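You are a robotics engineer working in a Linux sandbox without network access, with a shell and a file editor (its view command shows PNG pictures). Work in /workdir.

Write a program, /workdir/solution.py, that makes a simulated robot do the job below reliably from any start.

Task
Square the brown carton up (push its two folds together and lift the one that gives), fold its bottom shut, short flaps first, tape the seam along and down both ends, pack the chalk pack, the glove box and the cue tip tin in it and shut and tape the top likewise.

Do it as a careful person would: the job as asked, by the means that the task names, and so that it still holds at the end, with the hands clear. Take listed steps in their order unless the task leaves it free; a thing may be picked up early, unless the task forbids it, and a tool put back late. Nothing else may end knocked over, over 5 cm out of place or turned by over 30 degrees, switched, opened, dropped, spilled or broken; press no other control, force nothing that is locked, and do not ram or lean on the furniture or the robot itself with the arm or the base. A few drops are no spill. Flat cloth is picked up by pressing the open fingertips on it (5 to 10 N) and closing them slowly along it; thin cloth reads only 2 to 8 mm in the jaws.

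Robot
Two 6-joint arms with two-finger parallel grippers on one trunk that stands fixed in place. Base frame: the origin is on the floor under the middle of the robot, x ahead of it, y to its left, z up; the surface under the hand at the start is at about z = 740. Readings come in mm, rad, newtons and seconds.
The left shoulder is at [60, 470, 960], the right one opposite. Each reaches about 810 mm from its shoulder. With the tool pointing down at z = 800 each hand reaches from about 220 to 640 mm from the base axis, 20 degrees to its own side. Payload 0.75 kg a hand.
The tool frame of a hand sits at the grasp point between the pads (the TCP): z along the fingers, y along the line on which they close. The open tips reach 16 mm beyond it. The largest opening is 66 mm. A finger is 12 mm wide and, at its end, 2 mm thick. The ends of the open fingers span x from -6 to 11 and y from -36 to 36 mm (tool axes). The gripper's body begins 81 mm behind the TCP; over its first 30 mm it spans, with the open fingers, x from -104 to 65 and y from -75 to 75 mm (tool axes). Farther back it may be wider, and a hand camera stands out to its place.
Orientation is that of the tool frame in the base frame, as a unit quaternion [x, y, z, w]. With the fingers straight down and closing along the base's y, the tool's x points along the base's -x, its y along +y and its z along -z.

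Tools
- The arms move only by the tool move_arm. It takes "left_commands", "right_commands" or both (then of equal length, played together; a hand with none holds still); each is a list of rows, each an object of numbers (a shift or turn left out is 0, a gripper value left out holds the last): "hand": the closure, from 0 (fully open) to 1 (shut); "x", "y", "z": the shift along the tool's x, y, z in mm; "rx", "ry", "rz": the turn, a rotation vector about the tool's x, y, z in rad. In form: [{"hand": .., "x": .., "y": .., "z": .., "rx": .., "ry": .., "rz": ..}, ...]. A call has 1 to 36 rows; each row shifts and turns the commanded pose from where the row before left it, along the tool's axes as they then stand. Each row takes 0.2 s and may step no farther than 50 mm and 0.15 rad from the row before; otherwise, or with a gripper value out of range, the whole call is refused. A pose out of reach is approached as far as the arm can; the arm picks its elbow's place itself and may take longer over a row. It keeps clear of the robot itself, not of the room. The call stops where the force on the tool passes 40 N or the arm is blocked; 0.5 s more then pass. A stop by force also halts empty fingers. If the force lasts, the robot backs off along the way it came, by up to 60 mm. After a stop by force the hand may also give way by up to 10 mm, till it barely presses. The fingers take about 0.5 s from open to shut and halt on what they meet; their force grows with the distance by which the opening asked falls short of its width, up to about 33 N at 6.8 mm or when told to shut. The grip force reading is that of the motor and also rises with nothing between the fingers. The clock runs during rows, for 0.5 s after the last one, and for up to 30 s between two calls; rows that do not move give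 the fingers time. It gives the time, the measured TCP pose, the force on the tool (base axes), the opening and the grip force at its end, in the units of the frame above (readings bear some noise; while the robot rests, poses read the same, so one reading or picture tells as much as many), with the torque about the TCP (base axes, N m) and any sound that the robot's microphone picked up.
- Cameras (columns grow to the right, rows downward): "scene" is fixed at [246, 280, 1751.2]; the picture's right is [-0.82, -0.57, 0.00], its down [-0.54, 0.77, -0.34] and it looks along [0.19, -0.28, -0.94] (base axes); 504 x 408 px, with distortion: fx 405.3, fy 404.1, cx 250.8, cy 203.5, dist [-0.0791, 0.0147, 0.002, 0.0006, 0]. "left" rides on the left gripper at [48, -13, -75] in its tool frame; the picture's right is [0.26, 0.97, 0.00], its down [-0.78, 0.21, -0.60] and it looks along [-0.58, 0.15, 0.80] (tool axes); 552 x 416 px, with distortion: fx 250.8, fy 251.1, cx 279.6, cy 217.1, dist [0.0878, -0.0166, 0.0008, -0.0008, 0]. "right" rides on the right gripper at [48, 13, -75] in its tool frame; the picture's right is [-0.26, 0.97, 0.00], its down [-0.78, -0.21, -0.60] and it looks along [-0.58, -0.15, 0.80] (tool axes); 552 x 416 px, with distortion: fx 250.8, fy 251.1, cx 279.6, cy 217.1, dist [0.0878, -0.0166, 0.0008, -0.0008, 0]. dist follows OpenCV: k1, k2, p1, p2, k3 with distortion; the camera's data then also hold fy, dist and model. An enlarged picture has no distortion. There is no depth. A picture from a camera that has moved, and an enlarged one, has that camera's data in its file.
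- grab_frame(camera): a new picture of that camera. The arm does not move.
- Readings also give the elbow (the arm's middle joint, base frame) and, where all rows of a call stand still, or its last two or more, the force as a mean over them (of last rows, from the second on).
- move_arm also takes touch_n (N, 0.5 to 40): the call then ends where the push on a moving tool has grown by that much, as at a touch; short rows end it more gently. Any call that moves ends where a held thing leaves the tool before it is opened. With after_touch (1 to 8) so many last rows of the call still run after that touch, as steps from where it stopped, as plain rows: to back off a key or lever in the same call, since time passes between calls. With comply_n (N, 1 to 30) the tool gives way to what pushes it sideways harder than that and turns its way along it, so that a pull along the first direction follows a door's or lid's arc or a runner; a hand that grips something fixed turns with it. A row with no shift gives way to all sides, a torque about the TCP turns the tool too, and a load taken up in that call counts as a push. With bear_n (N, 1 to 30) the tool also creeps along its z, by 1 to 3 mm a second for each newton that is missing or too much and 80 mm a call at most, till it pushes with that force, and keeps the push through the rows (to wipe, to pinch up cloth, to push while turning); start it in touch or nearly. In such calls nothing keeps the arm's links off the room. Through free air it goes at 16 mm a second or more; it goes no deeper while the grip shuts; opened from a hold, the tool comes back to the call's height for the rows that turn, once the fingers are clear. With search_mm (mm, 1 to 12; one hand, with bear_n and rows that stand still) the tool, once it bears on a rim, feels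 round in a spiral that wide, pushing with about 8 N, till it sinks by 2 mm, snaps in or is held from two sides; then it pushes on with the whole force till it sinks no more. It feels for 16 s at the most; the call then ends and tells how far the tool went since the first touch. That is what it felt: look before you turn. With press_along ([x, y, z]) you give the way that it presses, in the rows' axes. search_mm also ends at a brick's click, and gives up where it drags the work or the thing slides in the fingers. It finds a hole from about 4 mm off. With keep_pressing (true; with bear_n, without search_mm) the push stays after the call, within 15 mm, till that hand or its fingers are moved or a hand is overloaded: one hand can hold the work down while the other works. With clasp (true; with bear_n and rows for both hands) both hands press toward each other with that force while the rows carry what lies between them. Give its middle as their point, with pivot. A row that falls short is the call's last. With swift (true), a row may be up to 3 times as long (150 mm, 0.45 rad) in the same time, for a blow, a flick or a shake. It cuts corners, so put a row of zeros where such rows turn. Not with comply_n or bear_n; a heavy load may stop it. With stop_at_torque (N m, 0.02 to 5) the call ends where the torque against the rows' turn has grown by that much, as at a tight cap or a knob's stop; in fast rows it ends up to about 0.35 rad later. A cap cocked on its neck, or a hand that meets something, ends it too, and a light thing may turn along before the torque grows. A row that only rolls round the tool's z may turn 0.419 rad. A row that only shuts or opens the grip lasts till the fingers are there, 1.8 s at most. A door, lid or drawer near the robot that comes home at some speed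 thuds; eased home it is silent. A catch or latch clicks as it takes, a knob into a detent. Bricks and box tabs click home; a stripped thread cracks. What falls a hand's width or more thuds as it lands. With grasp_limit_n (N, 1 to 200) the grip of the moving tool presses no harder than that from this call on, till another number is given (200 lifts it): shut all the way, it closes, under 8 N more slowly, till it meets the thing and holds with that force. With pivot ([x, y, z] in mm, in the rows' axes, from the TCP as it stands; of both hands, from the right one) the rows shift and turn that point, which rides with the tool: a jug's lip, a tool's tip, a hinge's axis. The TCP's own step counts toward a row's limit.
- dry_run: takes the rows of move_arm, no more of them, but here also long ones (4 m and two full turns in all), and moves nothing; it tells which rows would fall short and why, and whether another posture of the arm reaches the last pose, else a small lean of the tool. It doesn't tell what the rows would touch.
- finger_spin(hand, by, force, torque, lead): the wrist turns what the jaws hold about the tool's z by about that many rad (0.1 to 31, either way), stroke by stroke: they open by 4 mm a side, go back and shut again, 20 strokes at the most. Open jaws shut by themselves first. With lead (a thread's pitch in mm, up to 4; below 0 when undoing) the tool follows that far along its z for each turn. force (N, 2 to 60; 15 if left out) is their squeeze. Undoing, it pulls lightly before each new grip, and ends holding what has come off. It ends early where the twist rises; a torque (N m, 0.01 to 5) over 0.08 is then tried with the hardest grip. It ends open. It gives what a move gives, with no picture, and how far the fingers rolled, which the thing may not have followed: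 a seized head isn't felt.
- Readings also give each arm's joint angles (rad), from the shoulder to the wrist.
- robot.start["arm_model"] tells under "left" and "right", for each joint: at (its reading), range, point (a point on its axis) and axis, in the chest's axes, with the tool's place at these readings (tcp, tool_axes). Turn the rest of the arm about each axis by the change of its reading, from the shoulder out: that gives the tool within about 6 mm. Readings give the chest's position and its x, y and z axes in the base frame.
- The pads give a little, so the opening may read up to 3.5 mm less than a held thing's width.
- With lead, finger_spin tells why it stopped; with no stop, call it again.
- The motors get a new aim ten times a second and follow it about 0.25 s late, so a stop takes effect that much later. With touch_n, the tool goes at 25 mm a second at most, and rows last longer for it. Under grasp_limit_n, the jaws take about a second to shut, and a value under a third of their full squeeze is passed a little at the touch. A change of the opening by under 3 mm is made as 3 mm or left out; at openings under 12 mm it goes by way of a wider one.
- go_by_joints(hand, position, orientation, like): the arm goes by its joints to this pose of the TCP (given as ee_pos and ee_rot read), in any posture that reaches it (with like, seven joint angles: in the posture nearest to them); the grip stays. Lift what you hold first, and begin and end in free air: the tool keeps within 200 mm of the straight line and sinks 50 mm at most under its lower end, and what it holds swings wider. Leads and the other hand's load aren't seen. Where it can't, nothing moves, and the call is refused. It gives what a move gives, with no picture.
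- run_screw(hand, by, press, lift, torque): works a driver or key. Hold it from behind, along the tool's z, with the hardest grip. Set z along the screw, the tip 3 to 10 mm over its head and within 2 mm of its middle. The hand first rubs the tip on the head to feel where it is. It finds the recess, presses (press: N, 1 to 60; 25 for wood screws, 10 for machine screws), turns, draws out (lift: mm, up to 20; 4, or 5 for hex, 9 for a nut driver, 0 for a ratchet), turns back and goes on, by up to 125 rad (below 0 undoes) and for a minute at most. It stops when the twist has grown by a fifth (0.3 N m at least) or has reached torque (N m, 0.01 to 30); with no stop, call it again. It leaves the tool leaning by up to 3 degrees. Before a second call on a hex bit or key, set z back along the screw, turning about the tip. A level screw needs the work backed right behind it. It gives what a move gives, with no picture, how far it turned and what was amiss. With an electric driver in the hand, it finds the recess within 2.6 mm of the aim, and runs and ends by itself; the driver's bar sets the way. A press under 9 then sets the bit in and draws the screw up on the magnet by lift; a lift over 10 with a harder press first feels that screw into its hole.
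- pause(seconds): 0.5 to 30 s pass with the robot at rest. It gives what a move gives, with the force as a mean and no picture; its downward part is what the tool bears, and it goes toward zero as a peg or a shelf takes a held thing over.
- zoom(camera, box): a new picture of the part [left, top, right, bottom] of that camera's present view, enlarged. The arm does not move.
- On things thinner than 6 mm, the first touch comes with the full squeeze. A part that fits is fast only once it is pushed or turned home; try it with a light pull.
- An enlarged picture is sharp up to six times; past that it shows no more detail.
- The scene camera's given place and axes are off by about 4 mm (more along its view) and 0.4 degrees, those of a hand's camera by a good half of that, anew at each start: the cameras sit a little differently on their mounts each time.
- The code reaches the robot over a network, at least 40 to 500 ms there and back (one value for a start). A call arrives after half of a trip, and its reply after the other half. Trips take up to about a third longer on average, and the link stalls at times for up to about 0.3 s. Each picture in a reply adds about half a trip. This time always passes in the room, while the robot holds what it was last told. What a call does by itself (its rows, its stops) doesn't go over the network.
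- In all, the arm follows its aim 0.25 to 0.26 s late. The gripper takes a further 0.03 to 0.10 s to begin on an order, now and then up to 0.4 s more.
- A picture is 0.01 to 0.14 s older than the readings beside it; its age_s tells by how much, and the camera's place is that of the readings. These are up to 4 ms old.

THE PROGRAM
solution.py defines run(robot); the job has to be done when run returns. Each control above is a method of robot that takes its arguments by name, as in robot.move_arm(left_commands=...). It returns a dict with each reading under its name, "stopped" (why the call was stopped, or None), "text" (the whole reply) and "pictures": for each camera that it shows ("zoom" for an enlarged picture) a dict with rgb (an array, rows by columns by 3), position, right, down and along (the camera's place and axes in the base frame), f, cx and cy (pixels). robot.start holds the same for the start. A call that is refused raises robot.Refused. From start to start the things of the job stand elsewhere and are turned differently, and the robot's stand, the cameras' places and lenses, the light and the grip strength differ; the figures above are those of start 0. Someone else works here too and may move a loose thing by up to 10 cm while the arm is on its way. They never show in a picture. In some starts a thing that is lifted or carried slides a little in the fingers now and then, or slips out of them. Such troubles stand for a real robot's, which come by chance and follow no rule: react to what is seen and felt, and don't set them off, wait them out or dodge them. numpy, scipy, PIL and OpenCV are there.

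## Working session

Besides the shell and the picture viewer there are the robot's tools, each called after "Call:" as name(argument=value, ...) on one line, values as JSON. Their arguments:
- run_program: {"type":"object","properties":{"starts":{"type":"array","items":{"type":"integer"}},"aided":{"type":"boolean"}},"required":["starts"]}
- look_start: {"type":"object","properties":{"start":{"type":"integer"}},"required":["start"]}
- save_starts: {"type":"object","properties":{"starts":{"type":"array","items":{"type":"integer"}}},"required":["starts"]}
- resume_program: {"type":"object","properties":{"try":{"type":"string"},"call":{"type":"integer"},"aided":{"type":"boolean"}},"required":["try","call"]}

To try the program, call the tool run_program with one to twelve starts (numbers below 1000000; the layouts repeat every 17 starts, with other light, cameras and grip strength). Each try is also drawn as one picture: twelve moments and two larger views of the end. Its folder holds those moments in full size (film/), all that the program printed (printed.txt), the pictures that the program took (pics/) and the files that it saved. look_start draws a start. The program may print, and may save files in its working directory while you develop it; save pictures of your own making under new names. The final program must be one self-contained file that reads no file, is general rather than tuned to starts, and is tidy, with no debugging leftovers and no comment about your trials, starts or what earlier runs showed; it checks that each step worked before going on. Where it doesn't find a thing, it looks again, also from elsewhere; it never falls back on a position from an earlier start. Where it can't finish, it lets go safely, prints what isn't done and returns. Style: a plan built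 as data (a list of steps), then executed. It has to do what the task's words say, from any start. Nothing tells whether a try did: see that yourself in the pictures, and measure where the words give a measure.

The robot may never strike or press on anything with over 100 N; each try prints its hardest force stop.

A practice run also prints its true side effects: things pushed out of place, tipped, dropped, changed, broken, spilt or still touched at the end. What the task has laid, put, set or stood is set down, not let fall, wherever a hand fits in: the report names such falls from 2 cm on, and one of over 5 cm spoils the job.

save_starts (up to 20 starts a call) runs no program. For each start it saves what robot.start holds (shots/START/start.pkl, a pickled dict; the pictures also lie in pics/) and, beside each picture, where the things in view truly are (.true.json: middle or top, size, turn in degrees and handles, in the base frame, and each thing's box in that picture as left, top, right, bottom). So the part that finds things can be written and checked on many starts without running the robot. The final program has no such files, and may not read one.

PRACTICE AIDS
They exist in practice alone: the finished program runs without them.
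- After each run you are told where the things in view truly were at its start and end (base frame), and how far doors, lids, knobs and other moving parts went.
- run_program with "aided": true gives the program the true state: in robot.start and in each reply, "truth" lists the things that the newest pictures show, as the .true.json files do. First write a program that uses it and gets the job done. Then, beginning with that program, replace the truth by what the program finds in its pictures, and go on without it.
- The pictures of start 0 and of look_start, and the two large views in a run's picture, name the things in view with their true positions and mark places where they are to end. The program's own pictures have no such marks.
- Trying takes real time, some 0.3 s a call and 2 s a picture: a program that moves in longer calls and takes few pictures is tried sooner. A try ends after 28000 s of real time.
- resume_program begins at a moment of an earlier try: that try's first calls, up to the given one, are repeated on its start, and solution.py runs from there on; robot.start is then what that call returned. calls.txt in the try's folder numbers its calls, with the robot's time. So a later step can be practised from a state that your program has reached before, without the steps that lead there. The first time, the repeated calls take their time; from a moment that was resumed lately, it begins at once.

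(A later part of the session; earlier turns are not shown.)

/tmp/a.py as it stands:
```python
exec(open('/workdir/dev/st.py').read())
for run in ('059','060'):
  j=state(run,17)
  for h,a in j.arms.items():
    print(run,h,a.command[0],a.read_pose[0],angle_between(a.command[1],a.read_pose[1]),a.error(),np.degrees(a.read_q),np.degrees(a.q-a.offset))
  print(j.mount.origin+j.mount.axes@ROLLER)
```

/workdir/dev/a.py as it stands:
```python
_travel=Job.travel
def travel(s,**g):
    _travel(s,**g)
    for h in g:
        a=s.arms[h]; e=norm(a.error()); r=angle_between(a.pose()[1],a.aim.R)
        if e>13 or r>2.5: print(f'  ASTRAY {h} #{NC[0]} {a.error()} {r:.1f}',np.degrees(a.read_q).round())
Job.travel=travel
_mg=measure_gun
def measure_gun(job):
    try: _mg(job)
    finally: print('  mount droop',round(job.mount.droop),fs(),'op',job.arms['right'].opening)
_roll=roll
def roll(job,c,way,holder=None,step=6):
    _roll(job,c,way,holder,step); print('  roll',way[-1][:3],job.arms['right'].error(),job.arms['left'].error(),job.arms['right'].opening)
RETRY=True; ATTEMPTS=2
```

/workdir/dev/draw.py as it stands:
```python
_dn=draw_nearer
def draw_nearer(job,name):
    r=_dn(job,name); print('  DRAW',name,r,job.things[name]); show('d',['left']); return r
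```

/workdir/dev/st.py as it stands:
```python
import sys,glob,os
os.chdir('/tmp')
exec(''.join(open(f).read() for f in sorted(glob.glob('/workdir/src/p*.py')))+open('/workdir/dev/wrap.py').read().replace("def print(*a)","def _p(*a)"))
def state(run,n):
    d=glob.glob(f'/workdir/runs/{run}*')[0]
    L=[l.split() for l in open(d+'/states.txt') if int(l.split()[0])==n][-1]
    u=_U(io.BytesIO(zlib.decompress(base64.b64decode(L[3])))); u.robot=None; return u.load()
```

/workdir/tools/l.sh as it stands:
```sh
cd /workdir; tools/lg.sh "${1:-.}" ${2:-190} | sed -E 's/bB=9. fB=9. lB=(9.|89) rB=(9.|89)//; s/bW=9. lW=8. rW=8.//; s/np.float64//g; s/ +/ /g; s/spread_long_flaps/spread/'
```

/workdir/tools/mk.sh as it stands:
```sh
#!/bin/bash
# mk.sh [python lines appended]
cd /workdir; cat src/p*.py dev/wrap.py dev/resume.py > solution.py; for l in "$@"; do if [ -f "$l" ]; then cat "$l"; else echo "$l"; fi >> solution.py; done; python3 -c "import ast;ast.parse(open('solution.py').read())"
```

Call:
resume_program(try="085_start23", call=80, aided=true)

```text
start 23: the program ran to its end; ended at 204 s after 58 calls; force stops 0; side effects: none; picture: runs/086_start23/film.png
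truly, at the start (base frame, mm): brown carton middle [455.0, -55.0, 742.0], turned -90.0 degrees; chalk pack middle [668.0, 146.0, 753.0], turned 9.0 degrees; brown carton inside top [410.0, -55.0, 818.0], turned -90.0 degrees; glove box middle [440.0, 253.0, 756.0], turned 138.0 degrees; cue tip tin middle [547.0, 111.0, 752.0], turned -84.0 degrees; brown carton back bottom flap middle [366.0, -205.0, 751.0], turned to 0.0 degrees (shut 90.0, open 0.0); brown carton front bottom flap middle [366.0, -55.0, 742.0], turned to 0.0 degrees (shut 90.0, open 0.0); brown carton left bottom flap middle [370.0, -20.0, 748.0], turned to 0.0 degrees (shut 90.0, open 0.0); brown carton back wall middle [455.0, -205.0, 751.0], turned to 178.0 degrees (shut 90.0, open 0.0); brown carton left wall middle [455.0, -20.0, 748.0], turned to 2.0 degrees (shut 90.0, open 0.0); brown carton back top flap middle [544.0, -205.0, 751.0], turned to 0.0 degrees (shut 90.0, open 0.0); brown carton front top flap middle [544.0, -55.0, 742.0], turned to 0.0 degrees (shut 90.0, open 0.0); brown carton left top flap middle [540.0, -20.0, 748.0], turned to 0.0 degrees (shut 90.0, open 0.0); red tape gun middle [484.0, -463.0, 769.0], turned 5.0 degrees
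truly, at the end (base frame, mm): brown carton middle [455.0, -55.0, 742.0], turned -90.0 degrees; chalk pack middle [530.0, 425.0, 753.0], turned -30.0 degrees; brown carton inside top [410.0, -55.0, 818.0], turned -90.0 degrees; glove box middle [440.0, 253.0, 756.0], turned 138.0 degrees; cue tip tin middle [525.0, 309.0, 752.0], turned -69.0 degrees; red tape gun middle [484.0, -463.0, 769.0], turned 5.0 degrees; brown carton left bottom flap middle [370.0, -20.0, 748.0], turned to 0.0 degrees (shut 90.0, open 0.0); brown carton left wall middle [455.0, -20.0, 748.0], turned to 2.0 degrees (shut 90.0, open 0.0); brown carton right bottom flap middle [370.0, -240.0, 744.0], turned to -0.0 degrees (shut 90.0, open 0.0); brown carton right wall middle [455.0, -240.0, 744.0], turned to 2.0 degrees (shut 90.0, open 0.0); brown carton back bottom flap middle [366.0, -205.0, 751.0], turned to 0.0 degrees (shut 90.0, open 0.0); brown carton back wall middle [455.0, -205.0, 751.0], turned to 178.0 degrees (shut 90.0, open 0.0); brown carton left top flap middle [540.0, -20.0, 748.0], turned to 0.0 degrees (shut 90.0, open 0.0); brown carton front bottom flap middle [366.0, -55.0, 742.0], turned to 0.0 degrees (shut 90.0, open 0.0); brown carton right top flap middle [540.0, -240.0, 744.0], turned to -0.0 degrees (shut 90.0, open 0.0); brown carton back top flap middle [544.0, -205.0, 751.0], turned to 0.0 degrees (shut 90.0, open 0.0)
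truly, parts that move: brown carton back bottom flap turns from 90 (shut) to 0 (open) degrees: 0 at the start, 0 to 0 on the way, 0 at the end; brown carton front bottom flap turns from 90 (shut) to 0 (open) degrees: 0 at the start, 0 to 0 on the way, 0 at the end; brown carton left bottom flap turns from 90 (shut) to 0 (open) degrees: 0 at the start, 0 to 0 on the way, 0 at the end; brown carton back wall turns from 90 (shut) to 0 (open) degrees: 178 at the start, 178 to 178 on the way, 178 at the end; brown carton left wall turns from 90 (shut) to 0 (open) degrees: 2 at the start, 2 to 2 on the way, 2 at the end; brown carton back top flap turns from 90 (shut) to 0 (open) degrees: 0 at the start, 0 to 0 on the way, 0 at the end; brown carton front top flap turns from 90 (shut) to 0 (open) degrees: 0 at the start, 0 to 0 on the way, 0 at the end; brown carton left top flap turns from 90 (shut) to 0 (open) degrees: 0 at the start, 0 to 0 on the way, 0 at the end
```

```bash
cd /workdir && cat runs/086_start23/log.txt; cat tools/b.sh
```

```text
== 1 clear the work area t=115 #81
  cue tip tin #84 [541.5 109.6   0. ] m156 err [-5.5 -1.4  0. ] 
  glove box #84 [432.7 252.5 -42. ] m283 err [-7.3 -0.5  0. ] 
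  chalk pack #84 [664.6 145.6   9.1] m636 err [-3.4 -0.4  0.1] 
  cue tip tin #87 [540.5 110.2   0. ] m128 err [-6.5 -0.8 -0. ] 
  cue tip tin #100 [518.2 309.1   0. ] m129 err [-6.8  0.1  0. ] 
  glove box #100 [432.4 252.3 -42. ] m294 err [-7.6 -0.7  0. ] 
  chalk pack #100 [663.8 145.7   9. ] m598 err [-4.2 -0.3  0. ] 
  chalk pack #103 [662.5 145.7   9.1] m610 err [-5.5 -0.3  0.1] 
  chalk pack #111 [729.4 117.7   7.9] m518 err [-3.6 -2.3 -0.1] 
  DRAW chalk pack True [729.4 117.7   7.9]
  d t=169 l aim[619.8 163.2 846. ] err[-2.7  0.2 -9.7] re1.2 F[ 1.6 -1.4 -3.6] op0.0
  cue tip tin #119 [518.9 309.1   0. ] m145 err [-6.1  0.1 -0. ] 
  glove box #119 [432.4 252.3 -42. ] m271 err [-7.6 -0.7 -0. ] 
  chalk pack #119 [663.8 153.2   5.8] m678 err [-4.2 -0.8 -0.2] 
  chalk pack #122 [661.6 153.7   6.1] m660 err [-6.4 -0.3  0.1] 
  cue tip tin #135 [518.7 309.3   0. ] m139 err [-6.3  0.3  0. ] 
  glove box #135 [432.5 252.4 -42. ] m282 err [-7.5 -0.6  0. ] 
  chalk pack #135 [522.3 426.2 -29.7] m927 err [-7.7  1.2  0.3] 
  tape gun #138 [ 477.4 -462.8    5.1] m2381 err [-6.6  0.2  0.1] 
== end t=204 #138
#!/bin/bash
cd /workdir; tools/l.sh "^---|==|Setback|GAVE|EXC|STOP|SHORT|REJECT|ASTRAY|mount|SOUND.*(snap|thud)|trims|None" 150 | sed -E 's/^== ([0-9]+) [a-z].* t=([0-9]+) #([0-9]+)/[\1 #\3]/; s/SOUND heard [0-9.]+//; s/ trims [0-9]+ (res [0-9.]+).*/\1/' | tr '\n' ' ' | sed -E 's/(---|Setback|carton #|STOP|ASTRAY)/\n\1/g; s/ +/ /g'; echo
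```

```bash
cd /workdir && grep -l "glove box #85 \[662\|chalk pack #83 \[690" runs/*/log.txt; ls runs/085_start9/film | head -20; cat src/p7_tape.py
```

```text
runs/078_start16/log.txt
runs/078_start7/log.txt
00_0s.png
01_32s.png
02_67s.png
03_105s.png
04_141s.png
05_201s.png
06_291s.png
07_420s.png
08_576s.png
09_678s.png
10_798s.png
11_892s.png


# ---------------------------------------------------------------- the tape gun

ROLLER = np.array([142.0, -51, GUN_MIDDLE])
HANDLE_WIDTH = 24
GUN_ROOM = 16
FREE_TABLE = np.array([470.0, -490, TABLE])
PADS = np.array([0, 0, 12.0])
HOISTING = ((60, 160, 8), (-2, 55, 3), (0, 0, 3), (10, 120, 3), (30, 230, 4), (10, 290, 4))
LAYING_DOWN = ((90, 280, 18), (140, 226, 24), (104, 200, 22), (64, 167, 18), (29, 118, 14), (7, 61, 9), (0, 15, 4), (0, -1, 3),
               (-2, 45, 3), (-7, 130, 3))
RIGHTING = Aim(np.array([480.0, -450, 1010]), frame(leaning(Y, 30), -Y), at=PADS)


@dataclass
class Mount:
    """How the gun sits in the right hand's tool frame."""
    axes: np.ndarray
    origin: np.ndarray

    @property
    def droop(self):
        return np.degrees(np.arctan2(self.axes[2, 0], self.axes[0, 0]))

    def moved(self, droop=0.0, twist=0.0, slide=ZERO):
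        """The gun turned between the pads, twisted against them about its roller's axis, and slid."""
        R = turn(-Y * droop) @ turn(self.axes[:, 2] * twist)
        return Mount(R @ self.axes, PADS + R @ (self.origin + self.axes @ slide - PADS))


def mount_gun(job, mount):
    arm = job.arms["right"]
    job.held["right"], job.mount = GUN, mount
    arm.weight, arm.weight_at = 4.0, mount.origin + mount.axes @ [10, -5, GUN_MIDDLE]
    arm.carried = np.array([[154, -51, 4], [154, -51, 53], [36, 63, 4], [36, 63, 53], [90, 9, 4], [90, 9, 53]]) \
        @ mount.axes.T + mount.origin


def holding_gun(job, roller, ahead, lean, twist=0, push=ZERO):
    """The aim that has the roller there, rolling against `ahead` with the handle leaning that way."""
    down, right, mount = leaning(ahead, lean), cross(ahead, Z), job.mount.moved(twist=twist)
    axes = np.column_stack([down, cross(right, down), right])
    return Aim(roller, axes @ mount.axes.T, push, 1, mount.origin + mount.axes @ ROLLER)


def handle_path(job, pose, stops):
    """Aims over the lying gun's handle, as (forth, up, lean).

    The wrist's stop lies about in line with the gun, so they may be a little askew, best to the side on which it tapes.
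    """
    arm, handle = job.arms["right"], turn(Z * pose[2]) @ HANDLE + [pose[0], pose[1], TABLE]

    def path(askew):
        ahead = heading(pose[2] + askew)
        return [Aim(handle + ahead * forth + Z * up, frame(leaning(ahead, lean), ahead), grip=1, at=PADS)
                for forth, up, lean in stops]

    def merit(askew):
        aims = path(askew)
        return min(arm.ease(aims), 3) - abs(askew) / 10 + 2 * (arm.joints_for(aims[0])[5] < 0)

    return path(max(range(-16, 17, 2), key=merit))


def wind_wrist(job, goal):
    """Makes a long turn of the wrist, if the goal needs one, with the gun hanging low over the free table."""
    rolls = job.arms["right"].q[5], job.arms["right"].joints_for(goal)[5]
    if abs(rolls[1] - rolls[0]) > 2.6:
        q = inverse("right", FREE_TABLE + [65, 0, 275], frame(-Z, Y))
        for roll_angle in rolls:
            job.travel(right=Aim(*forward("right", np.append(q[:5], roll_angle))))


def lies_at(pose, place):
    return norm(pose[:2] - place[:2]) < 35 and abs(wrap(pose[2] - place[2])) < 22


def tip_gun_over(job, pose):
    """Pushes the gun that stands on its roll over onto a side, towards the free part of the table."""
    foot, side = np.array([pose[0], pose[1], TABLE]), heading(pose[2] + 90)
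    side = side * np.sign(side @ (FREE_TABLE - foot))
    outwards = unit((foot - shoulder("right")) * [1, 1, 0])
    paths = [[Aim(foot + side * forth + Z * up, frame(leaning(outwards, lean), side * sense), grip=1, at=Z * 16)
              for forth, up in ((-60, 190), (-55, 66), (0, 99), (32, 108), (-10, 190))] for lean in (0, 10, 20) for sense in (1, -1)]
    hover, *push = max(paths, key=lambda path: min(job.arms["right"].ease(path), 8))
    job.travel(right=hover)
    job.move((15, 6, 6, 20), right=push)


def locate_gun(job):
    """Finds the tape gun lying and tells which way up. Where someone else has put it is its home from then on."""
    for views in job.surveys("right"):
        seen = find_thing(views, [GUN] if job.gun_home is None else [GUN, UPTURNED_GUN, GUN_ON_EDGE], job.things)
        if seen and seen.name == GUN_ON_EDGE:
            job.gun_rest = None
            tip_gun_over(job, seen.pose)
        elif seen:
            if job.gun_home is None or job.gun_rest is not None and seen.name == GUN and not lies_at(seen.pose, job.gun_rest):
                job.gun_home = job.gun_rest = seen.pose
            job.things[seen.name] = seen.pose
            return seen.name
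    raise Setback("the tape gun is not to be seen lying on the table")


def reach_for_gun(job):
    """Brings the open fingers round the gun's handle, looking twice on the way; tells which way up it lies."""
    for _ in range(4):
        name = locate_gun(job)
        pose = job.things[name]
        job.travel(right=handle_path(job, pose, HOISTING)[0].but(grip=closure_for(55)))
        hover = job.arms["right"].aim
        if sighted(job, name, "right", hover.p):
            job.move(25, 2, right=handle_path(job, pose, HOISTING)[1].but(grip=None))
            if not has_moved(job.views(hover.p, 200, ["right"]), name, pose):
                job.things[name] = pose
                job.move(8, 2, right=handle_path(job, pose, HOISTING)[2].but(-Z * UPTURNED_SAG * (name != GUN), grip=None))
                return name
            job.move(25, right=hover)
    raise Setback("the tape gun does not stay put")


def grasp_gun(job):
    """Takes the lying gun lightly by its handle; tells which way up it lies."""
    name, arm = reach_for_gun(job), job.arms["right"]
    miss = arm.aim.R.T @ arm.error() * [1, 0, 1]
    job.gun_rest = None
    job.grip("right", 1, 7, grasp_limit_n=16)
    if not holds(job, "right", HANDLE_WIDTH):
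        release(job, "right", 55)
        raise Setback("the tape gun's handle is not between the fingers")
    axes = arm.aim.R.T @ frame(Z, arm.aim.R[:, 0])
    mount_gun(job, Mount(axes, PADS - axes @ HANDLE - miss).moved(72))
    return name


def hoist_gun(job, name):
    """Lifts the gun till it has swung into line with the fingers, an upturned one by the far side, and grips it hard."""
    job.move(20, right=handle_path(job, job.things[name], HOISTING)[3:])
    if name == UPTURNED_GUN:
        wind_wrist(job, RIGHTING)
        job.travel(right=RIGHTING)
    job.grip("right", 1, 3, grasp_limit_n=200)


def measure_gun(job):
    """Looks along the gun with the hand's own camera to learn how it has settled in the grip."""
    if not holds(job, "right", HANDLE_WIDTH):
        raise Setback("the tape gun has slipped out of the hand")
    shape, views = Boxes.of(TAPE_ROLL + gun_handle(30)), [job.view("right")]
    p, R = job.arms["right"].pose()

    def build(x):
        mount = job.mount.moved(x[0], x[1], np.array(x[2:]))
        return shape.placed(R @ mount.axes, p + R @ mount.origin)

    fit = max((refine(views, build, WARM, [droop, 0, 0, 0, 0], (10, 2, 3, 1, 2), (14, 8, 4, 3), 4)
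               for droop in range(-15, 16, 5)), key=lambda fit: fit.edges)
    if fit.edges < 25 or fit.share < 0.6:
        raise Setback("the tape gun is not to be seen in the hand")
    mount_gun(job, job.mount.moved(fit.x[0], 0, fit.x[2:]))
    if not 50 < job.mount.droop < 90:
        raise Setback("the tape gun hangs askew in the hand")


def lay_gun_down(job, place, lifted=True):
    """Lays the gun down at a place, or slides it there; lifted, it turns level in the grip once its roller meets the table."""
    hover, *arc, aim, near, clear = handle_path(job, place, LAYING_DOWN)
    if lifted:
        wind_wrist(job, hover)
        job.travel(right=hover)
    job.move(15, right=arc if lifted else arc[-1])
    job.arms["right"].weight = 0.0
    job.move(6, 2, right=aim)
    release(job, "right", 55)
    job.move((10, 25), right=[near.but(grip=None), clear.but(grip=None)])


def gun_room(job, pose):
    """How far the gun, lying there, keeps from where the right hand works on the carton."""
    gun, c = on_table(KINDS[GUN].shape, pose), job.carton
    aim = lifter(c, c.skew).but(-c.axes[1] * 10)
    at_fold = gun.distance(aim.tcp + HAND_POINTS @ aim.R.T) if c.stance == LYING else np.inf
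    return min(at_fold, -330 - gun.corners()[..., 1].max())


def gun_home(job):
    return job.gun_home


def gun_aside(job):
    """The gun's home or, if that is in the way, a place to the right of it."""
    home, pivot = job.gun_home, shoulder("right") * [1, 1, 0]
    places = [pivot + turn(-Z * angle) @ (home - pivot) - Z * angle for angle in range(8, 30, 3)]
    return home if gun_room(job, home) > GUN_ROOM else max(places, key=lambda place: min(gun_room(job, place), 45))


def put_gun(job, choose):
    """Sees to it that the gun lies at the chosen place, the right way up."""
    arm = job.arms["right"]
    for _ in range(4):
        if "right" in job.held and holds(job, "right", HANDLE_WIDTH):
            lay_gun_down(job, choose(job))
        elif "right" in job.held:
            release(job, "right", 55)
        if locate_gun(job) == GUN and lies_at(job.things[GUN], choose(job)):
            job.gun_rest = job.things[GUN]
            return
        name, place = grasp_gun(job), choose(job)
        there = handle_path(job, place, LAYING_DOWN)[-4]
        if name == GUN and norm(there.p - arm.aim.p) < 200 and angle_between(there.R, arm.aim.R) < 35 and arm.ease([arm.aim, there]) > 0:
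            lay_gun_down(job, place, lifted=False)
        else:
            hoist_gun(job, name)
    raise Setback("the tape gun does not come to its place")


def recover_gun(job):
    """Lays the gun down if it is in the hand, and fetches it if it has strayed."""
    if job.gun_home is not None and job.gun_rest is None:
        put_gun(job, gun_aside)


# ---------------------------------------------------------------- taping

# The roller's way: along the seam, over the shut flaps, the handle's lean, its twist in the grip, the push along and down.
# A firm push twists the handle by six degrees, till its tail lies against a finger.
BESIDE_THE_CARTON = ((80, 0, 10, 0, 0, 0),)
DOWN_THE_FAR_END = ((146, 15, 30, 0, 0, 0), (142, -15, 22, 0, 0, 0), (134, -40, 15, 0, 0, 0))
STICKING_ON = ((126, -40, 17, 6, -6, 0),)
UP_THE_FAR_END = ((126, -20, 23, 6, -6, 0), (126, -4, 29, 6, -6, 0))
OVER_THE_FAR_EDGE = ((124, 5, 32, 6, -4, 2), (112, 12, 35, 6, -1, 6), (95, 12, 38, 6, -1, 11), (65, 12, 38, 6, -1, 11))
ALONG_THE_SEAM = ((-70, 12, 44, 6, -1, 11),)
ROUND_THE_NEAR_EDGE = ((-105, 12, 46, 6, -1, 11), (-112, 12, 47, 0, 0, 3), (-124, 10, 50, -1, 0, 1), (-133, 2, 53, -1, 0, 0),
                       (-135, -9, 56, -1, 0, 0), (-133, -14, 56, 0, 0, 0))
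DOWN_THE_NEAR_END = ((-126, -31, 55, -6, 6, 0), (-126, -44, 55, -6, 6, 0))
CUTTING = ((-126, -44, 42, -6, 6, 0), (-126, -44, 33, -6, 6, 0))
CLEAR_OF_THE_END = ((-145, -42, 34, -1, 0, 0), (-150, -20, 36, -1, 0, 0), (-155, 30, 40, -1, 0, 0))
PULLING_OFF = ((-195, 50, 55, 0, 0, 0),)
PAST_THE_CORNER = ((-155, 30, 20, 0, 0, 0),)


def roller_aims(job, c, way, across=0):
    ahead = c.axes[0]
    return [holding_gun(job, c.point(along, across, c.crease + BOARD / 2 + height), ahead, lean, twist, ahead * forth - Z * down)
            for along, height, lean, twist, forth, down in way]


def straddle(c, height, down=0.0, forth=0.0):
    """The open left fingers, one on each long flap."""
    way = heading(c.pose[2] - 27)
    return Aim(c.point(-32, 0, c.crease + BOARD / 2 + height), frame(leaning(way, 45), way), c.axes[0] * forth - Z * down, 0,
               np.array([-5, 0, 16.0]))


def steadier(c, height, down=0.0, forth=0.0):
    """The shut left fingers, on the seam behind the gun."""
    way = heading(c.pose[2] - 85)
    return Aim(c.point(50, 0, c.crease + BOARD / 2 + height), frame(leaning(way, 45), -way), c.axes[0] * forth - Z * down, 1,
               np.array([5, 0, 16.0]))


def roll(job, c, way, holder=None, step=6):
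    """Runs the roller along a way while the left hand holds the carton against it."""
    aims = roller_aims(job, c, way)
    left = {"left": [holder(c, 0, 19, -0.5 * aim.push @ c.axes[0]) for aim in aims]} if holder else {}
    job.move(step, right=aims, **left)


def lay_tape(job):
    """Shuts the long flaps with the left hand and runs the gun up the far end, along the seam and down the near end."""
    job.carton = facing(job.carton, X)
    wind_wrist(job, roller_aims(job, job.carton, BESIDE_THE_CARTON, -240)[0])
    c = job.approach_carton(lambda c: {"left": straddle(c, 85), "right": roller_aims(job, c, BESIDE_THE_CARTON, -240)[0]})
    measure_gun(job)
    ahead, left = c.axes
    job.move((15, 7), left=[straddle(c, 50), straddle(c, 20, 9), straddle(c, 0, 18)])
    if job.arms["left"].error()[2] > 8:
        raise Setback("the long flaps do not shut")
    job.move(30, right=roller_aims(job, c, DOWN_THE_FAR_END, -120)[0])
    roll(job, c, DOWN_THE_FAR_END, straddle, (25, 15, 10))
    job.sounds = ""
    roll(job, c, STICKING_ON + UP_THE_FAR_END + OVER_THE_FAR_EDGE, straddle)
    if "rip" not in job.sounds:
        raise Setback("the tape has not taken hold of the far end")
    job.move((8, 10, 20, 30), left=[straddle(c, 0), straddle(c, 18), straddle(c, 50).but(left * 90),
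                                    steadier(c, 90).but(left * 110 - ahead * 30)])
    roll(job, c, ALONG_THE_SEAM, step=8)
    job.move((30, 20, 6), left=[steadier(c, 70).but(left * 70), steadier(c, 15), steadier(c, 0), steadier(c, 0, 19)])
    roll(job, c, ROUND_THE_NEAR_EDGE + DOWN_THE_NEAR_END, steadier)
    roll(job, c, CUTTING, steadier)
    roll(job, c, CLEAR_OF_THE_END, steadier, (6, 12, 20))
    if "snap" not in job.sounds:
        roll(job, c, PULLING_OFF, steadier, 15)
    job.move(30, right=roller_aims(job, c, PAST_THE_CORNER, -140) + roller_aims(job, c, BESIDE_THE_CARTON, -240))
    job.move((8, 25), left=[steadier(c, 0), steadier(c, 90).but(left * 60)])
    job.carton = replace(c, flaps=(90, 90, 90, 90), taped=True)


def taped_share(view, spots, left, normal):
    """The share of spots on a face's middle line that look more orange, on both sides of it, than the card beside them."""
    if unit(view.C - spots.mean(0)) @ normal < 0.25:
        return 0.0
    rgb = view.sample(view.project(spots[:, None] + np.array([-60, -50, 50, 60, -5, 5])[:, None] * left))
    orange = np.log(rgb[..., 0] / rgb[..., 2])
    return np.mean(orange[:, 4:].min(1) > np.median(orange[:, :4]) + 0.2)


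def tape_spots(c):
    """Where the tape should show on the seam and on both ends, and the way that each of these faces."""
    parts = {"seam": (np.array([c.point(along, 0, c.crease + BOARD / 2) for along in range(-95, 96, 10)]), Z)}
    for name, s in (("near end", -1), ("far end", 1)):
        parts[name] = np.array([c.point(s * (LENGTH / 2 + BOARD), 0, c.crease - depth) for depth in range(10, 35, 4)]), s * c.axes[0]
    return parts


def shows_taped_seam(job, c):
    spots, normal = tape_spots(c)["seam"]
    return any(taped_share(view, spots, c.axes[1], normal) > 0.85 for view in job.views(spots.mean(0), 200, SIDE))


def untaped_parts(job):
    """Looks at the seam and at both ends; names those where the tape does not lie."""
    job.carton = c = facing(job.locate_carton(), X)
    parts, left = tape_spots(c), c.axes[1]
    for rise, out in ((130, 100), (200, 140), (90, 120)):
        job.travel(left=gaze("left", c.point(115 + out, 200, c.crease + rise), c.point(100, 0, c.crease)),
                   right=gaze("right", c.point(-115 - out, -70, c.crease + rise + 80), c.point(-80, 0, c.crease)))
        views = job.views(job.carton_middle(), 200, SIDE)
        parts = {name: (spots, normal) for name, (spots, normal) in parts.items()
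                 if max(taped_share(view, spots, left, normal) for view in views) < 0.85}
        if not parts:
            break
    return list(parts)


def tape_seam(job):
    carry(job, TAPING_POSE[job.carton.stance], 18)
    if "right" not in job.held:
        hoist_gun(job, grasp_gun(job))
    lay_tape(job)


def inspect_tape(job):
    """Lays another strip over the first if that does not cover the seam and both ends."""
    if untaped_parts(job):
        tape_seam(job)
        put_gun(job, gun_aside)
        missing = untaped_parts(job)
        if missing:
            raise Setback("no tape on the " + " and the ".join(missing))
```

View /workdir/runs/085_start29/film.png

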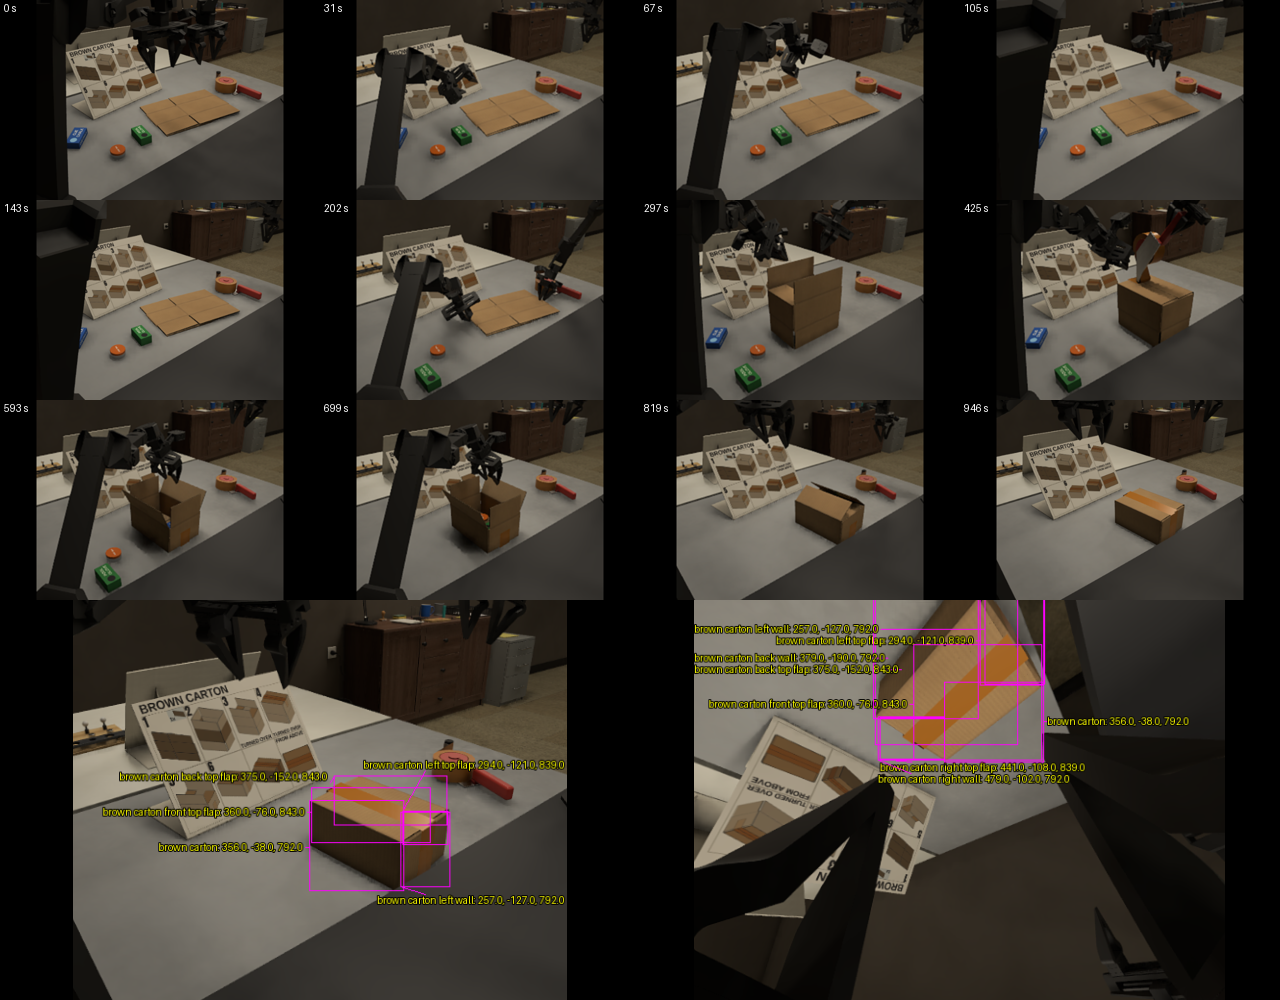

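```bash
cd /workdir && tools/mk.sh dev/a.py dev/draw.py "ATTEMPTS=3"
```

```text
(no output)
```

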